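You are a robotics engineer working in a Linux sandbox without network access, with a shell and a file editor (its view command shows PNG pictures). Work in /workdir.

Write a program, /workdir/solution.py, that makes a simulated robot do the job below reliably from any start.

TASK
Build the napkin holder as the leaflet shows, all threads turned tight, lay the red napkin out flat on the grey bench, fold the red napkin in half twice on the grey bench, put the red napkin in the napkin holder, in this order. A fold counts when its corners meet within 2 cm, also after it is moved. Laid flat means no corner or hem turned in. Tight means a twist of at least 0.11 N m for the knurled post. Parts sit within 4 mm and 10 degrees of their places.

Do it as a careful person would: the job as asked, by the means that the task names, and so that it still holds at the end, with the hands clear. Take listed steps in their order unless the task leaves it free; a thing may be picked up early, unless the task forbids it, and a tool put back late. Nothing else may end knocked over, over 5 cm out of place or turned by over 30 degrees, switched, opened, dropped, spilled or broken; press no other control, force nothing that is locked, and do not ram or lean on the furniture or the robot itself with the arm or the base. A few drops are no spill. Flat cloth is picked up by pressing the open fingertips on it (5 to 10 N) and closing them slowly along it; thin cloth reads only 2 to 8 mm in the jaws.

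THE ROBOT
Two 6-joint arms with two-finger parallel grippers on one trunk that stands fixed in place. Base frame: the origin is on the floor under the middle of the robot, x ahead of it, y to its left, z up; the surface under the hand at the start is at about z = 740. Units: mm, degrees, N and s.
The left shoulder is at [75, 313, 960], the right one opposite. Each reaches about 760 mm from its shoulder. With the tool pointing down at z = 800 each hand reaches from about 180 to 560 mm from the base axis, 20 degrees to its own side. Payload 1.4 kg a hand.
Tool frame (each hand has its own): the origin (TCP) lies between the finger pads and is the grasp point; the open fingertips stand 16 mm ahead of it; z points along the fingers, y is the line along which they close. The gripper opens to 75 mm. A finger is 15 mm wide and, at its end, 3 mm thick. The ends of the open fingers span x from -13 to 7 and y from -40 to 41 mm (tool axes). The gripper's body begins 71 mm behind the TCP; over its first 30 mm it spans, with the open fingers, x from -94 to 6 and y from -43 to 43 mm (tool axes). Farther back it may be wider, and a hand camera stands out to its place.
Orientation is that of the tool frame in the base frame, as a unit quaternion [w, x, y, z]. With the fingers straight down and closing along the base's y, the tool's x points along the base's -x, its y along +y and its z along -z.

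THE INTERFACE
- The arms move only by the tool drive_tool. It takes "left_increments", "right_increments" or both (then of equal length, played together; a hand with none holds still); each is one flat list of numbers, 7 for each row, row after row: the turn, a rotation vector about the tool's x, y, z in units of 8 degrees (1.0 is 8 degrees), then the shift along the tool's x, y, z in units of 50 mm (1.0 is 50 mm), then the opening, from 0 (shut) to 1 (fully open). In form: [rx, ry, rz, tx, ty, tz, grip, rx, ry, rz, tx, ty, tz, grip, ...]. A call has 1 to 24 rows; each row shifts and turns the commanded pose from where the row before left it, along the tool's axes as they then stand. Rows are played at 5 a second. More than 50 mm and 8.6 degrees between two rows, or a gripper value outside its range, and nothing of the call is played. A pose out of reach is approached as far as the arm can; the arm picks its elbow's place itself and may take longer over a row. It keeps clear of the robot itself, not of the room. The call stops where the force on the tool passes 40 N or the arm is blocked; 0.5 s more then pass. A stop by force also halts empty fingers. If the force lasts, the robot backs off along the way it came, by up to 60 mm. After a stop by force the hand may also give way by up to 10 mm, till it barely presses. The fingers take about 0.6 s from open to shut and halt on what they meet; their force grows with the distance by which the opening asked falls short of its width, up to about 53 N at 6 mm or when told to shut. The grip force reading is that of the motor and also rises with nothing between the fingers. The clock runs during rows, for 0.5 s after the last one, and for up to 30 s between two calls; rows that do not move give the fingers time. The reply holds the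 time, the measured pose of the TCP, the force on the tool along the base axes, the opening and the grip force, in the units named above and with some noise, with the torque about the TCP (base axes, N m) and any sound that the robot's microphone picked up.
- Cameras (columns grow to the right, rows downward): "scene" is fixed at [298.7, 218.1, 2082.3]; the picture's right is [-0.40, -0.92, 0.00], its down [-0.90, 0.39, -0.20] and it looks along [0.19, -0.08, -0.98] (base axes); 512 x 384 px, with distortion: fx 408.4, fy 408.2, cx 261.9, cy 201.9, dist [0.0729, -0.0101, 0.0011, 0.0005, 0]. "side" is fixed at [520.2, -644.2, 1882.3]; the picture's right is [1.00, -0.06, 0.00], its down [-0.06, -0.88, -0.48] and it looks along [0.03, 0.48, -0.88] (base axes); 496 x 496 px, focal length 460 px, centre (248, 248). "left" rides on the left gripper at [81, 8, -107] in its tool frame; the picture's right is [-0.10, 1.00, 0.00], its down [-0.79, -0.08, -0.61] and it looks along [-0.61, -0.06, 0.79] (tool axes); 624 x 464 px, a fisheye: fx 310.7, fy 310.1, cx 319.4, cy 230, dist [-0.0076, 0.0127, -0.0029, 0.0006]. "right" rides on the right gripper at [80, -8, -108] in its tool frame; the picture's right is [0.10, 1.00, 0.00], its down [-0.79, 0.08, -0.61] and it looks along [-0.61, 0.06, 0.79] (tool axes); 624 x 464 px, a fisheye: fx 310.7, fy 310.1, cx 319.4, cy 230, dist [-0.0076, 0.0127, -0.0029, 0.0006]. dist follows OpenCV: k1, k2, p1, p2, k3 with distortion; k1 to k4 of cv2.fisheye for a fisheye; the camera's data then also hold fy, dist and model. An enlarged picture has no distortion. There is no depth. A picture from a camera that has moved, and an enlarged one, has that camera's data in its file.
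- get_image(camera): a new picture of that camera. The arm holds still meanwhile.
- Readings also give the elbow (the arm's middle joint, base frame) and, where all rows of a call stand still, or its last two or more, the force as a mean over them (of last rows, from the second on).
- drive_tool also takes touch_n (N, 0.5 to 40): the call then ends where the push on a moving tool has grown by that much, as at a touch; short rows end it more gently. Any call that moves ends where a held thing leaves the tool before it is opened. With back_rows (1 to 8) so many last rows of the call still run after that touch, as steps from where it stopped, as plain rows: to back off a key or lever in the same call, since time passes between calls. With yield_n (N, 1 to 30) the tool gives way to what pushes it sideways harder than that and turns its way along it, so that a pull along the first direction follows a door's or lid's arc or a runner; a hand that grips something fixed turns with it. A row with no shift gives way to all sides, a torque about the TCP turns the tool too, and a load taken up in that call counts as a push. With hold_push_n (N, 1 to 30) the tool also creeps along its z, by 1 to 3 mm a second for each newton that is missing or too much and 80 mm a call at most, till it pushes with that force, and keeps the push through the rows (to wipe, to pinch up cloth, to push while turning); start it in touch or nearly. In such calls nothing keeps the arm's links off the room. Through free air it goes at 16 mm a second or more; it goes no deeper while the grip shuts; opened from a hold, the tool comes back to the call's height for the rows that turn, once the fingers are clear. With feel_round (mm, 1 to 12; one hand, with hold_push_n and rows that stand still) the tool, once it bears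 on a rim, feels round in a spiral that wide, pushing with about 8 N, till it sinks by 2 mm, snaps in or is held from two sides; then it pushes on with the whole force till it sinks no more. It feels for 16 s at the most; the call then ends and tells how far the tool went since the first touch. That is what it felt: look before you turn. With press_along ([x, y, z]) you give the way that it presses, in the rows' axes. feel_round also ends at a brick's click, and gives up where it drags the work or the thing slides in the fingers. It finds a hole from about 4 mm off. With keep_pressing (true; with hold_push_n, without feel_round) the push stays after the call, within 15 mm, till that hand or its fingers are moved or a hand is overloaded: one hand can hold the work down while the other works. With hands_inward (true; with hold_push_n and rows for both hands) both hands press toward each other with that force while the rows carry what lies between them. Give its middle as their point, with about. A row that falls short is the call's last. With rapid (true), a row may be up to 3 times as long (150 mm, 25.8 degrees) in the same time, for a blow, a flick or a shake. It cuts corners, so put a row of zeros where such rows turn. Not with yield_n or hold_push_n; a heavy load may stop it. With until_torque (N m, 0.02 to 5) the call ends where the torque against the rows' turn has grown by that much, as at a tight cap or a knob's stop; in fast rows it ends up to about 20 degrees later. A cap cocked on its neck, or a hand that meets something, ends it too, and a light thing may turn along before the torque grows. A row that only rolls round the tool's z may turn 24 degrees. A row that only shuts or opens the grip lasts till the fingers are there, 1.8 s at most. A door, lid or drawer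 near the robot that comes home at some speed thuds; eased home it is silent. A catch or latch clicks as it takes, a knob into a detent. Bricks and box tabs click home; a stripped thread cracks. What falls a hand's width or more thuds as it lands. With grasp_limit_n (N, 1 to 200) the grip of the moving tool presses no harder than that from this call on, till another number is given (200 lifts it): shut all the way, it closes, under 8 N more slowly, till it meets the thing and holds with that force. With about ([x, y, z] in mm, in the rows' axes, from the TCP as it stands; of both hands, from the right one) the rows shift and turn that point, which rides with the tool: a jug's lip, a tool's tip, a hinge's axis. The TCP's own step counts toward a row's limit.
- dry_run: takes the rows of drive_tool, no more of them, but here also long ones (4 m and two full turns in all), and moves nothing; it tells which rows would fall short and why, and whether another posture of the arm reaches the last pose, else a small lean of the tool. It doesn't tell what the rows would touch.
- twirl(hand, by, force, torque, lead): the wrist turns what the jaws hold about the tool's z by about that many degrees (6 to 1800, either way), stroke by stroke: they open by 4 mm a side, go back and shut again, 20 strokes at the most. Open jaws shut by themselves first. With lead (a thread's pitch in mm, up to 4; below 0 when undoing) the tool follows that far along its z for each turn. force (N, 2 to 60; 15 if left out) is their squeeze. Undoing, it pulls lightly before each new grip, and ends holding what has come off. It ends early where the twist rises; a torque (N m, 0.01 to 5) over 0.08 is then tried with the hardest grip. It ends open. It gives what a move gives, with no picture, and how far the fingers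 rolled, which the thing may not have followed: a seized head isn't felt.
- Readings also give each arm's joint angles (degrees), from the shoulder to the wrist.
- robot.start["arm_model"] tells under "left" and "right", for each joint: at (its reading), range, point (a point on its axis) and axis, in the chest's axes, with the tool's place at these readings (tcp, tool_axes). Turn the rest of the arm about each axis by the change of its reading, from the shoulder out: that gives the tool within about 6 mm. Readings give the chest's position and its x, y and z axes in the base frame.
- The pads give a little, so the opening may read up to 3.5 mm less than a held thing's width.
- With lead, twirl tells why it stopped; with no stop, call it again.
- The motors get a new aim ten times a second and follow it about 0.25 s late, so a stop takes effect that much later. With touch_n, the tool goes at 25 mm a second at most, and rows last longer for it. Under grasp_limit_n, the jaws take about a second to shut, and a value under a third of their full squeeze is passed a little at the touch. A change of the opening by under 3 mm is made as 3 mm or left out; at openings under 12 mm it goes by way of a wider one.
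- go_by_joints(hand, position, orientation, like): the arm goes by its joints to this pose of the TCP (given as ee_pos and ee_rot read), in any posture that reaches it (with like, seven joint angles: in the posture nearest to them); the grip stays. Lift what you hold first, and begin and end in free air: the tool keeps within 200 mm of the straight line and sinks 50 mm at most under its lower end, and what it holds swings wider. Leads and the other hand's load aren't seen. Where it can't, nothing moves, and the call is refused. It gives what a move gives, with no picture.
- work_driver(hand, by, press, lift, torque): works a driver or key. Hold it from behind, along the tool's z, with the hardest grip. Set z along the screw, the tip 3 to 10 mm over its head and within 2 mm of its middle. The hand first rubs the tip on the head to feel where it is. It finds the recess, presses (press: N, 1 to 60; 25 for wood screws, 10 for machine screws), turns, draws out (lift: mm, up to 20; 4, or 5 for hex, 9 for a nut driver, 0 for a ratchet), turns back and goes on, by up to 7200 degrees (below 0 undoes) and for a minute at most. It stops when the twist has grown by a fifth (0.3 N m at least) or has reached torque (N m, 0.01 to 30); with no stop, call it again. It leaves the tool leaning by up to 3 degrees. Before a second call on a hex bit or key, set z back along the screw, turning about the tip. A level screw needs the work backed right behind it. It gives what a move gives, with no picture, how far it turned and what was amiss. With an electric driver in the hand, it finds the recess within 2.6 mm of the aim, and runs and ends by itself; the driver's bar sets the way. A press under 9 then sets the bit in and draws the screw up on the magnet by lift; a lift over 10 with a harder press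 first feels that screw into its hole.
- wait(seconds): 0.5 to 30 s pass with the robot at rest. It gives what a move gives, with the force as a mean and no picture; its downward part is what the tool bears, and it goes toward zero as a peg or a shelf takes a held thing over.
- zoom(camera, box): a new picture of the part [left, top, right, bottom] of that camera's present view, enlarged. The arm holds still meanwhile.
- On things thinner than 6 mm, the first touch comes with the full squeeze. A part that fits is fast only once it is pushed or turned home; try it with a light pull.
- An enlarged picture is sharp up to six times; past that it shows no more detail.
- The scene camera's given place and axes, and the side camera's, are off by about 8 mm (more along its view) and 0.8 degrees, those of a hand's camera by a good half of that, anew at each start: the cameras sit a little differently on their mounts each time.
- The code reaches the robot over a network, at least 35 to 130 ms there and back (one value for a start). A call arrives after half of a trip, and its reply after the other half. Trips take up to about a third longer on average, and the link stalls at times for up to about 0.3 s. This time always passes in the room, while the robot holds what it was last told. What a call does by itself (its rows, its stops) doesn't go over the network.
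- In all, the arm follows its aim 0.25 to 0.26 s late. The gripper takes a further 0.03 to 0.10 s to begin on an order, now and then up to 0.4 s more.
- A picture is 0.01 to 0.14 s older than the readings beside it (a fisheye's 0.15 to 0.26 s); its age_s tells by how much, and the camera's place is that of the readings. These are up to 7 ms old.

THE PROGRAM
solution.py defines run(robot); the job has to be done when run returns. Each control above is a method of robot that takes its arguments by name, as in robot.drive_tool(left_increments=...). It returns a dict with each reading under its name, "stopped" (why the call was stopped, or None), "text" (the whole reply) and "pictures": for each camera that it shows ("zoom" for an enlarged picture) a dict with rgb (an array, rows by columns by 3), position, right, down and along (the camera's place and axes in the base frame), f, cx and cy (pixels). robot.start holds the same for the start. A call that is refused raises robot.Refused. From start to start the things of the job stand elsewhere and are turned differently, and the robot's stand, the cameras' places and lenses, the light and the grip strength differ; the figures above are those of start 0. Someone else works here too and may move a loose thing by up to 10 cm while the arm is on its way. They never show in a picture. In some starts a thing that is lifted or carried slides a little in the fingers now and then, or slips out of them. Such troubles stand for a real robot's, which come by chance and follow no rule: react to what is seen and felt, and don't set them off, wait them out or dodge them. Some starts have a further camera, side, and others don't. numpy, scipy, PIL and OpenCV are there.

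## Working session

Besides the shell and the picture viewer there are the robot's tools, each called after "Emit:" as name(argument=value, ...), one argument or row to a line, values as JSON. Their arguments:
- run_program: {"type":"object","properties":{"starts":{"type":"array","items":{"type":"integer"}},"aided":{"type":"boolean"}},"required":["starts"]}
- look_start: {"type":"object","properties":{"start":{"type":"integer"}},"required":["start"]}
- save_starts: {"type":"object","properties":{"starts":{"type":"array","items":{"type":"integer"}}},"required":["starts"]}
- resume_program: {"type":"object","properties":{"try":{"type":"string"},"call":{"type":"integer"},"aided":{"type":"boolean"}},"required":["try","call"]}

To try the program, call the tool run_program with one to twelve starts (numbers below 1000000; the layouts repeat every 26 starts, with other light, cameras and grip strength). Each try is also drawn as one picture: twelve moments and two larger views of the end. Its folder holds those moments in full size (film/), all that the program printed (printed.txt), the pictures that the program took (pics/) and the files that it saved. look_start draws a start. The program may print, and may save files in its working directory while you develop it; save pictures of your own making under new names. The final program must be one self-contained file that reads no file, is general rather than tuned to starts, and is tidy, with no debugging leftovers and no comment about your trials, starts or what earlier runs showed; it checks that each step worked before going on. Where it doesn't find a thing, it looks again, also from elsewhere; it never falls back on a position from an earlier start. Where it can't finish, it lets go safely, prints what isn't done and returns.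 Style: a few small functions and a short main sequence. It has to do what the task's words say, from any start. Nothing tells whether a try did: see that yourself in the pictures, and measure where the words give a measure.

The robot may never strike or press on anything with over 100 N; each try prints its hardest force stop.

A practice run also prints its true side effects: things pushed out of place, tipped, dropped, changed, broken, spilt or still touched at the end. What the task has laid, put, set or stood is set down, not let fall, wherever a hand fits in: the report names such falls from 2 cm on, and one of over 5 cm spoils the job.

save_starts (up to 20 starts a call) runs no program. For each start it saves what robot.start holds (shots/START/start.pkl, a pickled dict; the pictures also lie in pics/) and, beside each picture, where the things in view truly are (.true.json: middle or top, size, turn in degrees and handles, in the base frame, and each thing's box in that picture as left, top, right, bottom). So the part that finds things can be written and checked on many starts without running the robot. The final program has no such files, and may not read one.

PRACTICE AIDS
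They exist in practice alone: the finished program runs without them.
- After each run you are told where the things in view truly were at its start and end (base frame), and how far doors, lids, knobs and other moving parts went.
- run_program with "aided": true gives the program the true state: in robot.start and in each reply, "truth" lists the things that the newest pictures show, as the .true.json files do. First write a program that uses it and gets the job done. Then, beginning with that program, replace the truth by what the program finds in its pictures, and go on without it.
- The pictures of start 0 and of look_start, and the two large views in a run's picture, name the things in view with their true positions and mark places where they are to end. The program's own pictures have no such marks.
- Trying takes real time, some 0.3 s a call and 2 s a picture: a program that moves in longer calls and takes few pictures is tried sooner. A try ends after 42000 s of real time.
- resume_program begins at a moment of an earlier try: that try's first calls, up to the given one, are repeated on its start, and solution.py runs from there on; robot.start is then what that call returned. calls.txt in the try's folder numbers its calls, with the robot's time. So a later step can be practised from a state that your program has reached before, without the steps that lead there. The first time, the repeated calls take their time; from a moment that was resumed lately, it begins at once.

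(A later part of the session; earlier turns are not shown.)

```bash
cd /workdir && cat src/g_cloth.py; cat tests/hooks.py tests/full0.py tests/lab0.py tests/lab1.py
```

```text
# ---------------------------------------------------------------- seeing the napkin

NAPKIN, DIAGONAL, CLOTH_Z = 375.0, 530.0, BENCH_Z + 2
STRIPES, FIRST_STRIPE = 50.0, 38.5  # from stripe to stripe, and about how far the first is from a hem
# A kink of the outline. `true` is near 1 at a flat corner of the napkin, and `likely` also at one of which just the plain end shows.
Tip = collections.namedtuple("Tip", "place ways angle true likely")


def redness(logs):
    """High on the napkin, low on its stripes, and about nil on grey and on wood."""
    return logs @ np.float32([1.0, -1.7, 0.7])


def square_to(way):
    return np.array([-way[1], way[0]])


def strip(start, way, steps, aside):
    """Points at steps along a way, each in a row that reaches aside."""
    return start + steps[:, None, None] * way + aside


def stripe_wave(reds, steps):
    """The stripes of a strip as a complex wave, whose angle tells where they lie."""
    profile = reds.mean(1)
    return (profile.mean() - profile) @ np.exp(2j * np.pi * steps / STRIPES)


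def wave_shift(wave):
    return np.angle(wave) * STRIPES / (2 * np.pi)


class Cloth:
    """The napkin as it lies in a plan of the bench."""

    def __init__(self, plan, grey):
        self.plan, self.level, cell = plan, plan.points[0, 0, 2], plan.cell
        red = redness(plan.logs - grey)
        self.red = red = (red - np.median(red[plan.seen & (red < 0.2)])) * plan.seen
        strong = cv2.morphologyEx(np.uint8(red > 0.35), cv2.MORPH_OPEN, disc(3 / cell))
        mask = cv2.morphologyEx(strong, cv2.MORPH_CLOSE, disc(16 / cell)) | cv2.dilate(strong, disc(16 / cell)) & (red > 0.08)
        mask = np.uint8(cv2.GaussianBlur(np.float32(mask), (0, 0), 2 / cell) > 0.7)
        contour = max(cv2.findContours(mask, cv2.RETR_EXTERNAL, cv2.CHAIN_APPROX_NONE)[0], key=cv2.contourArea, default=None)
        require(contour is not None and cv2.contourArea(contour) * cell ** 2 > 8000, "the napkin is not in sight")
        self.mask = cv2.drawContours(np.zeros_like(mask), [contour], 0, 1, -1)
        self.depth = cv2.distanceTransform(self.mask, cv2.DIST_L2, 5) * cell
        self.share = self.mask.sum() * (cell / NAPKIN) ** 2
        self.centre = plan.place(np.argwhere(self.mask).mean(0))
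        line = ndimage.gaussian_filter1d(plan.place(contour[:, 0, ::-1]), 1.5, axis=0, mode="wrap")
        gone = np.r_[0, np.cumsum(norm(np.diff(line, axis=0)))]
        self.outline = np.stack([np.interp(np.arange(0, gone[-1]), gone, c) for c in line.T], -1)
        slope = sum(part * cv2.Sobel(cv2.GaussianBlur(red, (0, 0), 1.5 / cell), -1, *order) for part, order in ((1, (0, 1)), (1j, (1, 0))))
        self.weave = slope ** 4 / (np.abs(slope) ** 2 + 1e-6) * (self.depth > 5)

    def read(self, image, points):
        cells = self.plan.cells(points)[..., ::-1]
        return sample(np.float32(image), cells.reshape(len(cells), -1, 2)).reshape(cells.shape[:-1])

    def squareness(self, where, way):
        """From -1 to 1, how well the stripes in a part of the plan run along and across a direction."""
        weave = self.weave[where]
        return (weave.sum() / complex(*unit(way)) ** 4).real / (np.abs(weave).sum() + 1e-3)

    def tips(self, arm=26):
        ahead, behind = (unit(np.roll(self.outline, s, 0) - self.outline) for s in (-arm, arm))
        angles = np.degrees(np.arccos(np.clip((ahead * behind).sum(1), -1, 1)))
        angles[self.read(self.mask, self.outline + 8 * unit(ahead + behind)) < 0.5] = 180
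        return [self.tip(i, angles[i]) for i in np.flatnonzero((angles == ndimage.minimum_filter1d(angles, arm, mode="wrap")) & (angles < 155))]

    def tip(self, index, angle):
        sides = [np.take(self.outline, index + s * np.arange(8, 52), 0, mode="wrap") for s in (1, -1)]
        ways = np.array([unit(side[22:].mean(0) - side[:22].mean(0)) for side in sides])
        bent = max(np.ptp(side @ square_to(way)) for side, way in zip(sides, ways))
        place = sides[0].mean(0) + ways[0] * np.linalg.lstsq(np.c_[ways[0], -ways[1]], sides[1].mean(0) - sides[0].mean(0), rcond=None)[0][0]
        stripes = self.squareness(norm(self.plan.points[..., :2] - place) < 70, turn(Z, 45)[:2, :2] @ ways.sum(0))
        steps = np.arange(12, 12 + STRIPES)
        tucks = [wave_shift(stripe_wave(self.read(self.red, strip(place, way, steps, steps[::4, None] * other)), steps - FIRST_STRIPE)) for way, other in (ways, ways[::-1])]
        flaws = np.array([abs(ways[0] @ ways[1]) / 0.35, bent / 7, norm(place - self.outline[index]) / 12, (1 - stripes) / 0.7, *np.divide(tucks, 9)])
        true, inside = np.exp(-(flaws ** 4).sum()), self.depth > 2.5
        plain = np.percentile(np.r_[0, self.red[inside & (norm(self.plan.points[..., :2] - self.outline[index]) < 20)]], 8) / np.percentile(self.red[inside], 75)
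        return Tip(place if flaws[2] < 0.7 else self.outline[index], ways, angle, true, max(true, 1 / (1 + np.exp(1 + angle / 40 - 4.6 * plain))))

    def rectangle(self):
        """The pose of the smallest rectangle round the napkin, with y along its longer sides, and its size."""
        middle, size, angle = cv2.minAreaRect(np.float32(self.outline))
        return flat_pose(*middle, angle + 90 * (size[0] > size[1])), np.sort(size)

    def side(self, way):
        """The rectangle's axis that is nearest to a direction, its middle, and its half size along that axis."""
        frame, size = self.rectangle()
        axis = np.abs(way @ frame[:2, :2]).argmax()
        return frame[:2, axis] * np.sign(frame[:2, axis] @ way), at(frame)[:2], size[axis] / 2

    def corner(self, way):
        return self.outline[np.argmax(self.outline @ way)]

    def edge(self, near, outward):
        """Where a line through a point near the outline leaves the napkin."""
        line = near + np.arange(25, -60, -0.5)[:, None] * outward
        return line[np.argmax(self.read(self.mask, line) > 0.5)]

    def bow(self, a, b):
        """How far the outline strays from the straight line between two of its points."""
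        return norm(np.linspace(a, b, 24)[:, None] - self.outline).min(1).max()

    def margin(self, way, aside=0.0):
        """The wave of the top layer's stripes, counted inward from the edge that lies in a direction. It moves on by as much as a lower layer sticks out."""
        (outward, middle, half), steps = self.side(way), np.arange(22, 22 + 2 * STRIPES)
        edge = self.edge(middle + half * outward + aside * square_to(outward), outward)
        return stripe_wave(self.read(self.red, strip(edge, -outward, steps, np.arange(-15, 16, 3)[:, None] * square_to(outward))), steps)


def level(room, place):
    """The height of cloth that lies at a place, on the bench or in the holder."""
    return CLOTH_Z + HOLDER_TOP * within(np.r_[place, 0], room.holder, HOLDER_HALF)


def find_napkin(room):
    """Look at the napkin from above, with the hands out of the way."""
    park(room, *room.rig.hands)
    wide = room.rig.overview()
    rough = Cloth(bench_plan(room, wide, CLOTH_Z, 2.0), room.grey)
    low, high = rough.outline.min(0) - 30, rough.outline.max(0) + 30
    near = room.rig.zoom(wide, box(*zip(low, high), (CLOTH_Z,)))
    return Cloth(Plan(near, level(room, rough.centre), low, high, 1.0), room.grey)


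def lies_still(room, cloth):
    """Whether no red shows from above beside the place where the napkin lay."""
    plan = bench_plan(room, room.rig.overview(), CLOTH_Z, 3.0)
    red = plan.points[cv2.erode(np.uint8((redness(plan.logs - room.grey) > 0.5) & plan.seen), disc(1)) > 0][:, :2]
    return sum(cv2.pointPolygonTest(np.float32(cloth.outline[::4]), tuple(point), True) < -10 for point in red) * plan.cell ** 2 < 1000


def seen_shift(hand, cloth, place, guess, reach=18):
    """How far the hand's own camera finds the cloth round a place from where the plan has it."""
    view = hand.picture()
    plan = Plan(view, cloth.level, place + guess[:2] - 64, place + guess[:2] + 64, 1.0)
    valid = plan.seen & ~shaded(plan, view, place_balls(hand.pose, hand_balls(hand.width)[:-8]))
    points = np.dstack(np.mgrid[:128 + 2 * reach, :128 + 2 * reach]) + plan.low - reach - guess[:2]
    scores = cv2.matchTemplate(cloth.read(cloth.red, points), cv2.GaussianBlur(redness(plan.logs), (0, 0), 1.5), cv2.TM_CCOEFF_NORMED, mask=np.uint8(valid))
    best = np.unravel_index(np.nan_to_num(scores).argmax(), scores.shape)
    print("   seen", hand.name, reach - np.array(best), scores[best], valid.mean())
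    return guess + np.r_[reach - np.array(best), 0.0] * (scores[best] > 0.75)


def off_middle(hand, cloth, pinch):
    """By the stripes in the hand's picture, how far along its closing way the shut jaws stand from the cloth's point that was to be pinched."""
    view, tip, steps = hand.picture(), carry(hand.pose, FINGERTIPS)[:2], 27 + hand.width / 2 + np.arange(STRIPES)
    aside = np.arange(0, 16, 2)[:, None] * square_to(pinch.closing) * np.sign(square_to(pinch.closing) @ (cloth.centre - pinch.place))
    pulls = []
    for way in (pinch.closing, -pinch.closing):
        pixels = view.project(np.pad(strip(tip, way, steps, aside), [(0, 0), (0, 0), (0, 1)], constant_values=CLOTH_Z))
        seen = stripe_wave(redness(np.log(sample(view.rgb, pixels) + 20.0)), steps)
        planned = stripe_wave(cloth.read(cloth.red, strip(pinch.place, way, steps + pinch.opening / 2 - 2, aside)), steps)
        pulls.append(wave_shift(planned / seen))
    return (pulls[0] - pulls[1]) / 2
CAP = 5100; LIMITS = {1: 30, -1: 45}
def tcs(room):
    t = things(room.rig, 'red napkin'); return np.array(t[0]['own_corners']) + room.off if t else np.zeros((4, 3))
def pair_gaps(tc): return sorted(round(float(norm(tc[a] - tc[b]))) for a, b in itertools.combinations(range(4), 2))
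def state(room, frame):
    tc = tcs(room); p = carry(inv(frame), tc)
    return f'{pair_gaps(tc)[1]:3d} {pair_gaps(tc)[-1]:3d} x' + ' '.join('%4.0f' % v for v in p[:, 0]) + ' y' + ' '.join('%4.0f' % v for v in p[:, 1]) + ' z' + ' '.join('%3.0f' % v for v in p[:, 2])
def _wrap():
    g = globals(); o = dict(g)
    def find_napkin(room):
        c = o['find_napkin'](room); z = c.view = room.rig.last_zoom; count[0] += 1; c.name = f'n{count[0]:02d}'
        z.truth = things(room.rig, 'red napkin'); z.grey = room.grey; z.off = room.off; z.level = c.level; z.holder = room.holder; keep(z, c.name)
        c.open = z.truth[0]['lies_open'] if z.truth else -1; c.tc = tcs(room); cur['c'] = c
        if 'move' in cur: print('ST laid', state(room, cur['move'].start if isinstance(cur['move'], Tweak) else getattr(cur['move'], 'end', cur['move'].stops[-1])))
        if story and story[-1][0].isdigit(): return c
        checkpoint(room, c.name); clock(room, f'{c.name} open {c.open} share {c.share:.2f} size {c.rectangle()[1].round()}')
        gp = pair_gaps(c.tc)
        tell(f'{count[0]}:' + (f'{c.share * 100:.0f}%' if not z.truth else f'<{gp[-1]}>' if gp[-1] < 60 else f'({gp[0]},{gp[1]})' if gp[1] < 45 else f'{c.open * 100:.0f}') + (f'b{wave_shift(c.margin(cur["brim"][0]) / cur["brim"][1]):.0f}' if 'brim' in cur else ''))
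        return c
    def persist(room, what, step, recover, most=10):
        def guarded(f):
            def call():
                hot(room.rig.robot)
                try: return f()
                except Failed as e: tell(f'[{str(e)[:28]}]'); raise
                except Exception as e:
                    print(_tb.format_exc()); tell(f'BUG {e!r}'[:60])
                    raise Mishap('bug')
            return call
        return o['persist'](room, what, guarded(step), guarded(recover), most)
    def build_holder(room):
        o['build_holder'](room); checkpoint(room, 'built'); clock(room, 'built'); tell(f'BUILT{(_tm.time() - cur["t0"]) / 60:.0f}')
    def drag_holder(room, *a):
        tell('drag'); return o['drag_holder'](room, *a)
    def fold_and_stow(room, flat):
        tell(f'FLAT{(_tm.time() - cur["t0"]) / 60:.0f}'); o['fold_and_stow'](room, flat); tell('DONE')
    def bare_brim(room, opened, margin):
        cur['brim'] = opened, margin
        try: o['bare_brim'](room, opened, margin)
        finally: del cur['brim']
    def checker(name, index):
        def check(cloth, *ways):
            cloth.view.ways = ways; keep(cloth.view, cloth.name)
            try: o[name](cloth, *ways)
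            except Failed:
                if not cloth.view.truth: raise
                tell('no')
            expect(not cloth.view.truth or pair_gaps(cloth.tc)[index] <= LIMITS[index], name)
        return check
    def player(play):
        def wrapped(d, cloth):
            kind = ('STOW' if d.end[2, 3] > 748 else 'R') if isinstance(d, Scoop) else {HEM_PULL[0][0]: 'H', ROUGH_PULL[0][0]: 'u' if any(p[1].opening == 36 for p in d.grips.values()) else 'r', FOLD_PULL[0][0]: 'F'}[d.pull[0][0]] if hasattr(d, 'pull') else 'w' if isinstance(d, Tweak) else 's' if d.widest > d.span else 'T'
            tell(kind + '*' * (len(d.grips) == 1)); cur['move'] = d; print('ST from', state(d.room, d.start), round(d.cost) if d.grips else None, at(d.start).round(), at(d.stops[-1]).round())
            cloth.view.marks = [(p[1].place - 19 * p[1].closing, p[1].place + 19 * p[1].closing) for p in d.grips.values()]; keep(cloth.view, cloth.name)
            return play(d, cloth)
        return wrapped
    Drape.play, Slide.play, Tweak.play = player(Drape.play), player(Slide.play), player(Tweak.play)
    g.update(find_napkin=find_napkin, persist=persist, build_holder=build_holder, drag_holder=drag_holder, fold_and_stow=fold_and_stow, bare_brim=bare_brim,
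             check_first_fold=checker('check_first_fold', 1), check_second_fold=checker('check_second_fold', -1))
_wrap()
def snap(room, name, cams):
    for cam in cams:
        try: v = room.rig.picture(cam) if cam == 'side' else getattr(room.rig, cam).picture()
        except Exception: continue
        cv2.imwrite(f'{cur["c"].name}_{name}_{cam}.jpg', v.rgb[..., ::-1])
def watch_hang(d):
    if d.pull[0][0][1] < 300:
        d.room.rig.robot.get_image(camera='scene'); print('ST hang', state(d.room, d.end @ shift(d.pull[0][0][0], 0, d.pull[0][0][1])), 'stretch', round(d.width - d.span, 1)); snap(d.room, 'hang', ['left'])
def watch_pinch(rig, name):
    d = cur['move']
    if name != 'before' and isinstance(d, Tweak):
        rig.robot.get_image(camera='scene'); print('ST', name[:4], state(d.room, d.start))
    if isinstance(d, (Tweak, Scoop)) or any(g[1].brim for g in d.grips.values()): snap(d.room, name, [h.name for h in d.grips][:1 + (name == 'shut')])
class Stop(BaseException): pass
_hot = [_tm.time()]; story = []; count = [0]; cur = {}
def hot(robot):
    stops = open('/workdir/stop').read().split() if _os.path.exists('/workdir/stop') else []
    if str(start_no()) in stops or 'all' in stops or _tm.time() - robot.t0 > CAP: raise Stop()
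    if _os.path.exists('/workdir/hot.py') and _os.path.getmtime('/workdir/hot.py') != _hot[0]:
        _hot[0] = _os.path.getmtime('/workdir/hot.py'); exec(compile(open('/workdir/hot.py').read(), 'hot.py', 'exec'), globals()); print('[hot]'); return True
_zoom = Rig.zoom
def _zoom2(s, *a, **k):
    s.last_zoom = _zoom(s, *a, **k); return s.last_zoom
Rig.zoom = _zoom2
def tell(s):
    story.append(s); print('STORY', s); open('story.txt', 'w').write(' '.join(story) + f' | {(_tm.time() - cur["t0"]) / 60:.0f}min\n')
_survey = survey
def survey(room):
    _survey(room); robot = room.rig.robot; cur['room'] = room
    d = [(at(p) - t['centre'])[:2] for n, p in (('napkin holder', room.holder), ('rail board', room.board)) for t in robot.truth if t['name'] == n and 'centre' in t]
    room.off = np.r_[np.mean(d, 0), 0] if d else np.zeros(3); checkpoint(room, 'surveyed'); clock(room, 'surveyed')
_run = run
@guard
def run(robot):
    cur['t0'] = robot.t0
    try: hot(robot); _run(robot)
    except Stop: tell('STOPPED')
    finally: tell('END'); say(open('story.txt').read())
def loose_blocks(room):
    out = []
    for t in room.rig.robot.truth:
        if 'centre' in t and t['name'] in ('wire rail', 'name plate', 'knurled post'):
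            half = {'wire rail': (5, 85, 72), 'name plate': (40, 5, 50), 'knurled post': (22, 22, 30)}[t['name']]
            out.append(Block(flat_pose(*(np.array(t['centre']) + room.off)[:2], t['yaw']), half))
    return out
def unbuilt(robot):
    room = cur['room'] = surveyed(robot); park(room, *room.rig.hands); find_clutter(room); room.heap = []
    room.clutter += loose_blocks(room)
    return room
def lane(*a): return 999
def brims(c, opened, margin):
    b = np.array([wave_shift(c.margin(opened, s) / margin * np.exp(-2j * np.pi * 10 / 50)) + 10 for s in (150, 80, 0, -80, -150)]); print('ST brims', b.round()); return b
def gap(c, i): return pair_gaps(c.tc)[i]
@guard
def run(robot):
    cur['t0'] = robot.t0
    try:
        room = unbuilt(robot)
        for cycle in range(9):
            try: lab(room, spread(room, cycle > 0), cycle)
            except Failed as e: tell(f'{{{str(e)[:30]}}}')
    except Stop: pass
    finally: tell('END')
CAP = 2460
STARTS = [54, 55, 80, 81, 106, 107, 132, 133, 158, 159, 184, 185]
VARIANTS = {'A': (28, 34, 0, 9, -6), 'B': (28, 34, 0.8, 9, 4), 'C': (45, 34, 0.8, 9, 4), 'D': (8, 32, 0.8, 6, 3)}
def lab(room, flat, cycle):
    k = STARTS.index(start_no()) + cycle; Scoop.roll = (28.0, 16.0)[k // 2 % 2]; tell(f'roll{Scoop.roll:.0f} FLAT{(_tm.time() - cur["t0"]) / 60:.0f}')
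    fold = make(room, 'fold', plan_first_fold); opened, margin = fold.end[:2, 0], flat.margin(fold.start[:2, 0])
    def measured(limit=30):
        c = look(room); expect(gap(c, 1) < limit, 'strip'); b = brims(c, opened, margin); tell('b' + ','.join('%.0f' % v for v in b[::2])); return b
    measured()
    for i in range(3):
        v = 'ABCD'[(k + i) % 4]; tell(v)
        try: plan_tweak(room, cur['c'], opened, (80, -80), *VARIANTS[v]).play(cur['c'])
        except Failed as e: tell(f'[{str(e)[:20]}]'); let_go_and_look(room)
        b = measured(45)
        if b[2] > 5 and b.max() < 15: break
        if i < 2 and b.max() > 5:
            try: d = plan_relay(room, cur['c'], opened, square_to(opened), FOLD_PULL); d.play(cur['c']); opened = d.end[:2, 0]
            except Failed as e: tell(f'[{str(e)[:20]}]'); let_go_and_look(room)
            measured()
    expect(b.max() < 30 and b[2] > 4, 'brim')
    opened = make(room, 'turn', plan_turn, opened).turned(opened); b = measured()
    stretch = 5 * (k // 4 % 2); tell(f'st{stretch}')
    fold = make(room, 'fold2', plan_second_fold, opened, np.clip(b[2] - 4, 5, 9), stretch); inward, opened = fold.end[:2, 0], fold.turned(opened)
    for i in range(4):
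        c = look(room); c.view.ways = inward, opened; keep(c.view, c.name); expect(gap(c, -1) < 45, 'square')
        if i < 3:
            scoop = make(room, 'relay', plan_relay, inward, opened, (STOW_PULL, FOLD_PULL)[i == 1]); inward, opened = scoop.end[:2, 0], scoop.turned(opened)
```

```bash
cd /workdir && cat src/b_robot.py src/c_plan.py
```

```text
# ---------------------------------------------------------------- moving the arms

JAW_SPAN = 75.0
JOINT_STIFFNESS = np.array([1.2, 1.2, 1.2, 0.3, 0.2, 0.2])  # N m per degree
FLEX = 0.35  # mm per N by which the arm bends beyond its motors


def increments(commands, openings):
    """The rows that lead from each commanded pose to the next."""
    steps = [untwist(inv(a) @ b) for a, b in zip(commands, commands[1:])]
    return [float(v) for step, opening in zip(steps, openings) for v in (*step[3:] / 8, *step[:3] / 50, np.clip(opening / JAW_SPAN, 0, 1))]


class Hand:
    """One arm. Poses are true ones: the motors' readings corrected by `offsets` and `base`."""

    def __init__(self, rig, name, side):
        self.rig, self.name, self.side = rig, name, side
        self.offsets, self.base = np.zeros(6), np.zeros(3)
        self.update(rig.robot.start)
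        self.command = self.read.copy()
        self.opening = self.width
        self.mount = inv(self.read) @ View(rig.robot.start["pictures"][name]).pose
        self.part = self.grip = self.grasp = None

    def update(self, reply):
        w, x, y, z = reply[self.name + "_ee_rot"]
        self.read = pose(reply[self.name + "_ee_pos"], Rotation.from_quat([x, y, z, w]).as_matrix())
        self.width, self.squeeze = reply[self.name + "_grip_width"], reply[self.name + "_grasp_force"]
        self.force = np.array(reply.get(self.name + "_mean force", reply[self.name + "_wrist_force"]))

    def true(self, read):
        q = inverse(self.side, read)
        return moved(forward(self.side, q + self.offsets) @ inv(forward(self.side, q)) @ read, self.base)

    def motors(self, tool):
        """What the motors read at one or many true poses."""
        q = self.joints(tool)
        return forward(self.side, q) @ inv(forward(self.side, q + self.offsets)) @ moved(tool, -self.base)

    def joints(self, tools):
        """Motor angles for one or many true poses."""
        tools = np.array(tools)
        tools[..., :3, 3] -= self.base
        return inverse(self.side, tools) - self.offsets

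    def slack(self, tools):
        return joint_slack(self.joints(tools))

    @property
    def pose(self):
        return self.true(self.read)

    @property
    def aim(self):
        return self.true(self.command)

    def line(self, goal, step=45.0, start=None):
        """Poses along the straight way to the goal."""
        start = self.aim if start is None else start
        length, angle = apart(start, goal)
        count = int(max(1, np.ceil(length / step), np.ceil(angle / 7.5)))
        return [blend(start, goal, (i + 1) / count) for i in range(count)]

    def arc(self, goal, start=None):
        """Poses along the way on which all joints turn evenly."""
        start = self.aim if start is None else start
        q0, q1 = self.joints(start), self.joints(goal)
        count = max(2, int(np.abs(q1 - q0).max() / 7))
        while True:
            path = [moved(forward(self.side, q + self.offsets), self.base) for q in np.linspace(q0, q1, count + 1)]
            steps = np.array([apart(a, b) for a, b in zip(path, path[1:])]).max(0) / [45, 7.5]
            if steps.max() <= 1:
                return path[1:]
            count = max(count + 1, int(count * steps.max()))

    def commands(self, tools):
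        """The commanded pose as it stands, and as it has to be for each of some true poses."""
        require(self.slack(tools).min() > -8, f"the {self.name} hand cannot reach {at(tools[-1]).round()}")
        return [self.command, *self.motors(np.array(tools))]

    def command_after(self, commands, reply):
        """Where a call leaves the commanded pose: after a stop, at the measured one; after a row that fell short, as far on as the rows got."""
        short = re.search(r"(\w+) hand out of reach.*?\(row (\d+):.*?short by ([\d.]+) mm and ([\d.]+) deg", reply["text"])
        if reply["stopped"] or not short and "hand out of reach" in reply["text"]:
            return self.read.copy()
        if not short:
            return commands[-1]
        before, goal = commands[int(short[2]) - 1:][:2]
        lack, step = np.array([(float(short[3]), float(short[4])), apart(before, goal)]) * (1, 3)
        return blend(goal, before, min(1.0, lack @ step / (step @ step + 1e-6)) * (short[1] == self.name))

    def catch_up(self, leeway=(28, 6)):
        """In free air, take the measured pose for the commanded one, if they are farther apart than soft joints explain."""
        if np.any(np.array(apart(self.command, self.read)) > leeway):
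            self.command = self.read.copy()

    def follow(self, poses, opening=None, **options):
        opening = self.opening if opening is None else opening
        return self.rig.drive({self: [(p, opening) for p in poses]}, **options)

    def go(self, goal, step=45.0, opening=None, **options):
        return self.follow(self.line(goal, step), opening, **options)

    def nudge(self, by, step=45.0, **options):
        return self.go(moved(self.aim, by), step, **options)

    def jaws(self, opening, **options):
        """Set the opening and give the fingers time."""
        self.follow([self.aim] * 2, opening, **options)
        return self.width

    def settle(self, goal, within=1.0, tries=5):
        return self.rig.settle({self: goal}, within, tries)

    def corrected(self, goal, gain=0.8, most=18.0):
        """The aim that should bring the soft joints from where they rest to the goal."""
        q = self.joints(self.aim) + gain * (self.joints(goal) - self.joints(self.pose))
        aim = moved(forward(self.side, q + self.offsets), self.base) if joint_slack(q) > 0 else goal
        return aim if apart(aim, goal)[0] < most else goal

    def pushing(self, tool, force, point=(0, 0, 0)):
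        """The aim that makes the soft joints bear on something at this pose with a force at a point of the tool."""
        q = self.joints(tool) + self.offsets
        ways = [carry(forward(self.side, q + 0.01 * e) - forward(self.side, q), point) for e in np.eye(6)]
        torques = np.array(ways) @ force / np.radians(0.01) / 1000
        return moved(forward(self.side, q + torques / JOINT_STIFFNESS), self.base)

    def picture(self):
        return self.mounted(self.rig.picture(self.name))

    def mounted(self, view):
        view.hand, view.tool, view.width = self, self.pose, self.width
        view.pose = view.tool @ self.mount
        return view


class Rig:
    """The robot with both hands and its cameras."""

    def __init__(self, robot):
        self.robot = robot
        self.left, self.right = Hand(self, "left", 1), Hand(self, "right", -1)
        self.hands = (self.left, self.right)
        self.scene_pose = View(robot.start["pictures"]["scene"]).pose
        self.heard = ""

    def other(self, hand):
        return self.left if hand is self.right else self.right

    def update(self, reply):
        for hand in self.hands:
            hand.update(reply)
            if hand.part is not None:
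                hand.part.pose = hand.pose @ hand.grasp
        self.reply = reply
        self.heard += reply.get("heard") or ""
        return reply

    def drive(self, paths, **options):
        """Play (pose, opening) pairs for one or both hands; returns why they were cut short, if they were."""
        count = max(len(path) for path in paths.values())
        paths = {hand: [(hand.aim, None)] + path + path[-1:] * (count - len(path)) for hand, path in paths.items()}
        longest = np.array([47.0, 8.1]) * (3 if options.get("rapid") else 1)
        cuts = np.max([[np.ceil(apart(a, b) / longest + 1e-6).max() for (a, _), (b, _) in zip(path, path[1:])] for path in paths.values()], 0)
        paths = {hand: [(blend(a, b, (i + 1) / n), opening) for (a, _), (b, opening), n in zip(path, path[1:], cuts) for i in range(int(n))]
                 for hand, path in paths.items()}
        for first in range(0, int(cuts.sum()), 24):
            commands = {hand: hand.commands([tool for tool, _ in path[first:first + 24]]) for hand, path in paths.items()}
            openings = {hand: [opening for _, opening in path[first:first + 24]] for hand, path in paths.items()}
            reply = self.update(self.robot.drive_tool(**{hand.name + "_increments": increments(commands[hand], openings[hand]) for hand in paths}, **options))
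            for hand in paths:
                hand.command, hand.opening = hand.command_after(commands[hand], reply), openings[hand][-1]
            if reply["stopped"] or "hand out of reach" in reply["text"]:
                return reply["stopped"] or "out of reach"
        return None

    def settle(self, goals, within=1.0, tries=5):
        """Correct the aims till the hands rest at their goals."""
        for _ in range(tries):
            off = {hand: goal for hand, goal in goals.items()
                   if np.any(np.array(apart(hand.pose, goal)) > [within, 0.5 * within])}
            if not off:
                break
            self.drive({hand: [(p, hand.opening) for p in hand.line(hand.corrected(goal))] for hand, goal in off.items()})

    def picture(self, camera):
        return View(self.robot.get_image(camera=camera)["pictures"][camera])

    def overview(self):
        view = self.picture("scene")
        view.pose = self.scene_pose
        return view

    def zoom(self, view, points, least=80):
        """An enlarged picture of the part of a view that holds the points."""
        pixels = np.clip(view.project(points), 0, view.size)
        half = np.maximum(np.ptp(pixels, axis=0) / 2 + 6, least / 2 * view.size / view.size.max())
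        half = np.minimum(half, view.size / 2)
        middle = np.clip((pixels.min(0) + pixels.max(0)) / 2, half, view.size - half)
        corners = [int(round(v)) for v in np.r_[middle - half, middle + half]]
        camera = view.hand.name if view.hand else "scene"
        near = View(self.robot.zoom(camera=camera, box=corners)["pictures"]["zoom"])
        near.pose, near.hand, near.tool, near.width = view.pose, view.hand, view.tool, view.width
        return near


# ---------------------------------------------------------------- the room, and ways through it

TRUNK = [Block(shift(0, 0, 822), (148, 420, 22), 21), Block(shift(0, 0, 1000), (0, 0, 600), 45)]
TRUNK += [Block(shift(60, y, 900), (0, 0, 80), 68) for y in (-300, 300)]
# Balls on the forearm, the wrist and the tool, which the robot keeps from those of its other arm.
GUARDS = [np.array([(215, 0, 45, 45)]), np.array([(72, 0, -82, 33), (70, 0, -52, 31), (4, 0, -10, 48)]),
          np.array([(-92, -33, -74, 12), (-92, 0, -74, 12), (-92, 33, -74, 12), (-2, 0, -15, 33), (-44, 0, -153, 33), (92, 0, -121, 10)])]


class Room:
    """What is known of the bench and the things on it."""

    def __init__(self, robot):
        self.rig = Rig(robot)
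        self.bench = self.holder = self.board = None
        self.parts, self.heap, self.clutter = [], [], []
        self.mishaps, self.chance = 0, np.random.default_rng(0)

    def whims(self, shape):
        """Random additions to the scores of plans, so that after mishaps other plans get their turn."""
        return self.chance.normal(0, min(self.mishaps, 4), shape)

    def fixtures(self):
        """The bench, and walls that may stand beside and behind it."""
        x, y = BENCH_SIZE / 2
        return [Block(self.bench @ shift(z=-200), (x, y, 200)), Block(self.bench @ shift(y=y + 215), (2000, 200, 2000)),
                Block(self.bench @ shift(x=x + 200), (200, 2000, 2000))]

    def obstacles(self, without=()):
        blocks = self.fixtures() + self.heap + self.clutter
        if self.holder is not None:
            blocks += [Block(self.holder, (HOLDER_HALF, HOLDER_HALF, HOLDER_TOP)), Block(self.board, (*BOARD_HALF, BOARD_TOP))]
            blocks += [capsule(*carry(self.board, [(x, y, 5), (x, y, 24)]), 8) for x in (-35, 35) for y in (-22, 140)]
            blocks += [capsule(*carry(self.holder, [(x, y, 5), (x, y, SOCKET_TOP - 6)]), 7)
                       for x in (-SOCKET_X, SOCKET_X) for y in (-SOCKET_Y, SOCKET_Y)]
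            blocks += [Block(self.holder @ shift(y=SLOT_Y), (39, 6, SLOT_TOP)), Block(self.board @ shift(y=-128), (24, 7, 22))]
            blocks += [Block(self.holder @ shift(x, STUD_Y), (0, 0, STUD_TOP - 3), 3) for x in (-STUD_X, STUD_X)]
            blocks += [Block(self.board @ shift(x, -75), (0, 0, 16), 3) for x in (-41, 41)]
        for part in self.parts:
            if part not in without and part.pose is not None:
                blocks += part.blocks()
        return blocks

    def clearance(self, hand, tools, width=None, without=(), other=None, load=True):
        """For each tool pose, the least distance from the hand and its load to anything else."""
        tools = np.asarray(tools).reshape(-1, 4, 4)
        balls = hand_balls(hand.opening if width is None else width)
        if hand.part is not None and load:
            balls = np.r_[balls, place_balls(hand.grasp, hand.part.balls)]
        points, least = place_balls(tools, balls)[..., :3], trunk_gap(hand, tools, balls)
        for block in self.obstacles([*without, hand.part]):
            near = norm(tools[:, :3, 3] - block.centre) < block.reach + 340
            if near.any():
                least[near] = np.minimum(least[near], (block.distance(points[near]) - balls[:, 3]).min(1))
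        partner = self.rig.other(hand)
        if other is not False:
            theirs = arm_balls(partner, partner.aim if other is None else other) + [0, 0, 0, 20]
            theirs = theirs[theirs[:, 3] > 29]
            least = np.minimum(least, (norm(points[:, balls[:, 3] > 9, None] - theirs[:, :3])
                                       - balls[balls[:, 3] > 9, 3:] - theirs[:, 3]).min((1, 2)))
        return least


def place_balls(poses, balls):
    """Balls carried by one or many poses."""
    centres = balls[:, :3] @ np.swapaxes(poses[..., :3, :3], -1, -2) + poses[..., None, :3, 3]
    return np.concatenate([centres, np.broadcast_to(balls[:, 3:], (*centres.shape[:-1], 1))], -1)


def trunk_gap(hand, tools, balls):
    """The room left to the robot's own trunk, which it keeps clear of by its motors' readings."""
    points = place_balls(hand.motors(tools), balls)[..., :3]
    return np.min([block.distance(points) - balls[:, 3] for block in TRUNK], (0, -1))


def ball_gap(a, b):
    """The least distance from one or many sets of balls to another."""
    return (norm(a[..., None, :3] - b[:, :3]) - a[..., None, 3] - b[:, 3]).min((-1, -2))


def arm_balls(hand, tool, width=None):
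    upper, fore, wrist, _ = arm_frames(hand.side, hand.joints(tool))
    links = np.r_[np.linspace(at(upper), at(fore), 5), np.linspace(at(fore), at(wrist), 5)]
    return np.r_[place_balls(tool, hand_balls(hand.opening if width is None else width)), np.c_[links, np.full(10, 64.0)]]


def arms_apart(tools):
    """The least gap between the two arms at a pose for each: in truth, and as the robot reckons it from its motors."""
    a, b = (arm_balls(hand, tool, 42.0) for hand, tool in tools.items())
    guards = [np.concatenate([*map(place_balls, arm_frames(hand.side, hand.joints(tool))[1:], GUARDS)]) for hand, tool in tools.items()]
    return min(ball_gap(a[a[:, 3] > 7], b[b[:, 3] > 7]), ball_gap(*guards))


def gap_to_partner(hand, tool):
    partner = hand.rig.other(hand)
    return arms_apart({hand: tool, partner: partner.aim})


def route(room, hand, goal, margin):
    """A free way through the air to the goal, as poses."""
    start = hand.aim
    ends = room.clearance(hand, [start, goal])
    best, best_gap = None, -np.inf
    aside, inward, chance = hand.side * 110 * Y + 40 * Z, 60 * Z - 180 * X, room.chance
    ways = [(0, 0, 0), (50 * Z, 50 * Z, 0), (0, 90 * Z, 0), (90 * Z, 0, 0), (110 * Z, 110 * Z, 0), (0, aside, 0), (aside, 0, 0), (aside, aside, 0),
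            (-80 * start[:3, 2], 0, 0), (0, -80 * goal[:3, 2], 0), (-80 * start[:3, 2], -80 * goal[:3, 2], 0), (60 * Z, 60 * Z, 1), (0, 0, 1)]
    ways += [(inward, 0, 0), (0, inward, 0), (inward, 0, 1), (0, inward, 1)]
    ways += [(chance.normal(aside / 3, 60) * (i % 3 != 0), chance.normal(aside / 3, 60) * (i % 3 != 1), i % 2) for i in range(90)]
    for leave, arrive, by_home in ways:
        stops = [moved(start, leave), *[rest_pose(hand)] * by_home, moved(goal, arrive)]
        if np.any(hand.slack(stops) < np.minimum(0.5, hand.slack([start, *[start] * by_home, goal]) - 0.1)):
            continue
        path = hand.line(stops[0]) if np.any(leave) else []
        for a, b in zip(stops, stops[1:]):
            path += hand.arc(b, a)
        path += hand.line(goal, start=stops[-1]) if np.any(arrive) else []
        dense = [blend(a, b, share) for a, b in zip([start] + path, path) for share in (0.5, 1.0)]
        gone = np.array([[apart(p, end)[0] for end in (start, goal)] for p in dense])
        wanted = np.minimum(margin, (ends - 2 + 0.15 * gone).min(1))
        gap = (room.clearance(hand, dense) - wanted).min()
        if gap > best_gap:
            best, best_gap = path, gap
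        if gap >= 0:
            break
    if best_gap < 4 - margin:
        raise Mishap(f"no free way for the {hand.name} hand to {at(goal).round()}")
    return best


def travel(room, hand, goal, opening=None):
    """Move a hand through the air; where it is held up, it gives way and tries a wider one."""
    hand.catch_up()
    for margin in (12, 30, 50):
        path = route(room, hand, goal, margin)
        halted = hand.follow(path + path[-1:], opening)
        if np.all(np.array(apart(hand.pose, goal)) < np.array((9, 2.2)) * (1 if margin == 12 else 1.6)):
            return
        if halted:
            give_way(room, hand)
        else:
            hand.catch_up(0)
    raise Mishap(f"the {hand.name} hand is blocked")


def give_way(room, hand):
    """Shift a hand a little, to where it has more room."""
    def merit(tools):
        return np.minimum(room.clearance(hand, tools), 10 * hand.slack(tools)).sum() + min(gap_to_partner(hand, tools[-1]), 80)

    ways = unit(room.chance.normal(size=(40, 3)))
    hand.follow(list(max(([moved(hand.aim, far * way) for far in (15, 30, 45)] for way in ways), key=merit)))


def rest_pose(hand):
    return shift(290, 340 * hand.side, 960) @ DOWN


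def park_pose(room, hand):
    """A pose far to the hand's own side, clear of the walls."""
    for y, yaw in ((470, 30), (470, 0), (445, 0), (420, 0), (395, 0), (370, 0)):
        tool = shift(200, y * hand.side, 980) @ turn(Z, yaw * hand.side) @ DOWN
        balls = place_balls(tool, hand_balls(JAW_SPAN))
        if min((wall.distance(balls[:, :3]) - balls[:, 3]).min() for wall in room.fixtures()) > 20:
            break
    return tool


def park(room, *hands):
    """Move hands out of the scene camera's way."""
    for hand in hands:
        if apart(hand.aim, park_pose(room, hand))[0] > 15:
            travel(room, hand, park_pose(room, hand))


def attitudes(tilts=(0, 15, 30, 45), step=15):
    """Tool orientations that lean from straight down by the given angles."""
    leans = [np.eye(4)] * (0 in tilts) + [turn(turn(Z, a)[:3, 0], t) for t in tilts if t for a in range(0, 360, 30)]
    return np.array([lean @ turn(Z, yaw) @ DOWN for lean in leans for yaw in range(0, 360, step)])


ATTITUDES = attitudes((0, 15, 30, 45, 60, 75))


def lookouts(room, hand, point, distances, lowest=850.0, gaze=(-0.3, 0, 1)):
    """Free, reachable tool poses whose camera has the point in the open part of its picture."""
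    tools = np.concatenate([ATTITUDES] * len(distances))
    sight = np.repeat(distances, len(ATTITUDES))[:, None] * unit(gaze) + at(hand.mount)
    tools[:, :3, 3] = point - np.einsum("nij,nj->ni", tools[:, :3, :3], sight)
    tools = tools[(hand.slack(tools) > 5) & (tools[:, 2, 3] > lowest)]
    return tools[room.clearance(hand, tools, JAW_SPAN if hand.part is None else None) > 25] if len(tools) else tools


def gaze_of(hand, tools, point):
    return unit(point - (tools @ hand.mount)[..., :3, 3])


def look_at(room, hand, point, distance, along=-Z, lowest=850.0):
    """Move a hand's camera so that it sees the point along about the given direction."""
    for stretch in (1.0, 1.3, 1.7, 2.3):
        tools = lookouts(room, hand, point, [distance * stretch], lowest)
        if len(tools):
            effort = np.abs(hand.joints(tools) - hand.joints(hand.aim)).sum(1)
            travel(room, hand, tools[np.argmax(gaze_of(hand, tools, point) @ unit(along) - effort / 1500)])
            return hand.picture()
    raise Mishap(f"the {hand.name} hand cannot look at {point.round()}")
```

```bash
cd /workdir && cat dev/sqf.py; cat dev/sq.py; cat dev/sqv.py; cat dev/near.py; cat dev/labsmoke.py
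```

```text
from sqv import *
S=sorted(pickle.load(open('/workdir/cache/sq.pk','rb')),key=lambda s:s[2])
S=[s for s in S if (s[0][:3],s[1]) not in [('123','a'),('124','a'),('125','a'),('153','f2'),('155','n31'),('155','n32')] and s[1][0]!='m']
rows=[]
for run,name,g in S:
    c,mid,u,w=oriented_cloth(run,name)
    T=(c.tc-mid)@np.c_[u,w]
    def edge(way,other,a): return (c.edge(mid+c.side(way)[2]*way+a*other,way)-mid)@way
    def marg(way,other,a): return wave_shift(c.margin(way,a*np.sign(square_to(way)@other))*np.exp(-2j*np.pi*46/50))+46
    eu,ew,mu,mw=edge(u,w,62),edge(w,u,62),marg(u,w,62),marg(w,u,62)
    best=min((min(norm(T-(eu-mu+a,ew-mw+b))),a,b) for a in (33.8,41.2) for b in (33.8,41.2) if mu-a>-4 and mw-b>-4) if mu>30 and mw>30 else (9,33.8,33.8)
    xu,xw=mu-best[1],mw-best[2]
    su,sw=2*c.side(u)[2],2*c.side(w)[2]
    lu=[edge(u,w,a)+edge(-u,w,a) for a in (62,0,-62)]; lw=[edge(w,u,a)+edge(-w,u,a) for a in (62,0,-62)]
    fr,size=c.rectangle(); notch=[norm(c.outline-(mid+a*su/2*u+b*sw/2*w)).min() for a,b in ((1,1),(1,-1),(-1,1),(-1,-1))]
    fill=c.share*NAPKIN**2/size.prod(); sq=c.squareness(c.depth>0,u)
    print(f'{run[:3]}/{run[9:]:3} {name:5} {g:3.0f} du {np.ptp(T[:,0]):2.0f} dw {np.ptp(T[:,1]):2.0f} | x {xu:3.0f} {xw:3.0f} e{best[0]:.0f} size {su:.0f} {sw:.0f} lu',*np.int32(lu),'lw',*np.int32(lw),'notch',*['%2.0f'%n for n in notch],f'fill {100*fill:.1f} sq {sq:.2f}')
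# gather twice-folded samples
from util import *
from vc import cl
import glob,re
def samples(first=122,limit=70):
    out=[];last=None
    for f in sorted(glob.glob('/workdir/runs/*/*.pk')):
        run,name=f.split('/')[3:]; name=name[:-3]
        if int(run[:3])<first: continue
        v=kept(run,name)
        if not getattr(v,'truth',None) or v.hand: continue
        tc=np.array(v.truth[0]['own_corners'])+v.off; g=max(norm(a-b) for a in tc for b in tc)
        if g>limit or (last is not None and np.abs(last-tc).max()<1.5): continue
        last=tc; out.append((run,name,g))
    return out
if __name__=='__main__':
    s=samples(); pickle.dump(s,open('/workdir/cache/sq.pk','wb')); print(len(s),[(r.replace('_start','/'),n,round(g)) for r,n,g in s])
from util import *
from vc import cl
S=sorted(pickle.load(open('/workdir/cache/sq.pk','rb')),key=lambda s:s[2])
S=[s for s in S if (s[0][:3],s[1]) not in [('123','a'),('124','a'),('125','a'),('153','f2'),('155','n31'),('155','n32')] and s[0][:3] not in('126','131')]
def oriented_cloth(run,name):
    c=cl(run,name); v=kept(run,name); fr,size=c.rectangle(); mid=at(fr)[:2]
    axes=[fr[:2,i]*np.sign(fr[:2,i]@(c.tc.mean(0)-mid)) for i in (0,1)]
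    axes.sort(key=lambda a:-a[0]); c.view=v
    return c,mid,axes[0],axes[1]
if __name__=='__main__':
    ims=[];labs=[]
    for run,name,g in S[int(sys.argv[1]):int(sys.argv[2])]:
        c,mid,u,w=oriented_cloth(run,name); t=np.arange(-112,112,0.6); P=mid+t[None,:,None]*u-t[:,None,None]*w
        im=sample(c.view.rgb,c.view.project(np.dstack([P,np.full(P.shape[:2],c.level)]))).copy()
        for i,p in enumerate(c.tc): cv2.circle(im,(int(((p-mid)@u+112)/.6),int((112-(p-mid)@w)/.6)),3,(0,255,0),1)
        ims.append(im); labs.append(f'{run[:3]}/{run[9:]} {name} {g:.0f}')
    mont(ims,'/workdir/a.png',5,1,labs); print(len(S))
# near.py RUN_startS calls...: nearest hand ball to holder parts (believed and true holder)
from util import *
import glob,re
run=sys.argv[1]; cs=calls(run); cks=sorted(int(re.search(r'ck_(\d+)',f)[1]) for f in glob.glob(f'/workdir/runs/{run}/ck_*'))
for n in map(int,sys.argv[2:]):
    room=ck(run,max(k for k in cks if k<=n)); r=cs[n][2]
    H=[t for c in cs[:n] if c[0]=='get_image' and c[1]['camera']=='scene' for t in c[2]['truth'] if t['name']=='napkin holder' and 'centre' in t][-1]
    print(n,'holder',at(room.holder)[:2].round(),round(heading(room.holder[:3,0])),'true',(H['centre']+room.off)[:2].round(),H['yaw'],r.get('heard'))
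    for h in room.rig.hands:
        h.update(r); balls=arm_balls(h,h.pose,h.width); hb=hand_balls(h.width)
        best=min((float(d.min()),p.kind.name,int(d.argmin())) for p in room.parts if p.fast for b in p.blocks() for d in [b.distance(balls[:,:3])-balls[:,3]])
        print('   ',h.name,at(h.pose).round(),'z',h.pose[:3,2],'x',h.pose[:3,0],'w',h.width,'gap %.1f'%best[0],best[1],hb[best[2]] if best[2]<len(hb) else 'arm',balls[best[2]].round(),h.force)
# labsmoke.py tests... : build with the fake feed, run, print the story, then build for real
import sys,os,subprocess,shutil
os.chdir('/workdir'); subprocess.run(['python3','build.py','tests/fakefeed.py',*sys.argv[2:]],check=True); src=open('solution.py').read()
subprocess.run(['python3','build.py',*sys.argv[2:]],check=True)
d=f'/tmp/000_start{sys.argv[1]}'; shutil.rmtree(d,ignore_errors=True); os.makedirs(d); os.chdir(d)
import types; m=types.ModuleType('sol'); sys.modules['sol']=m; exec(compile(src,'sol','exec'),m.__dict__)
f=object.__new__(m._fk.Fake); f.start=m._fk.shot(3); m.run(f); print(open('story.txt').read())
t=open('log.txt').read()
if 'Traceback' in t: print(t[t.index('Traceback'):][:1500])
```

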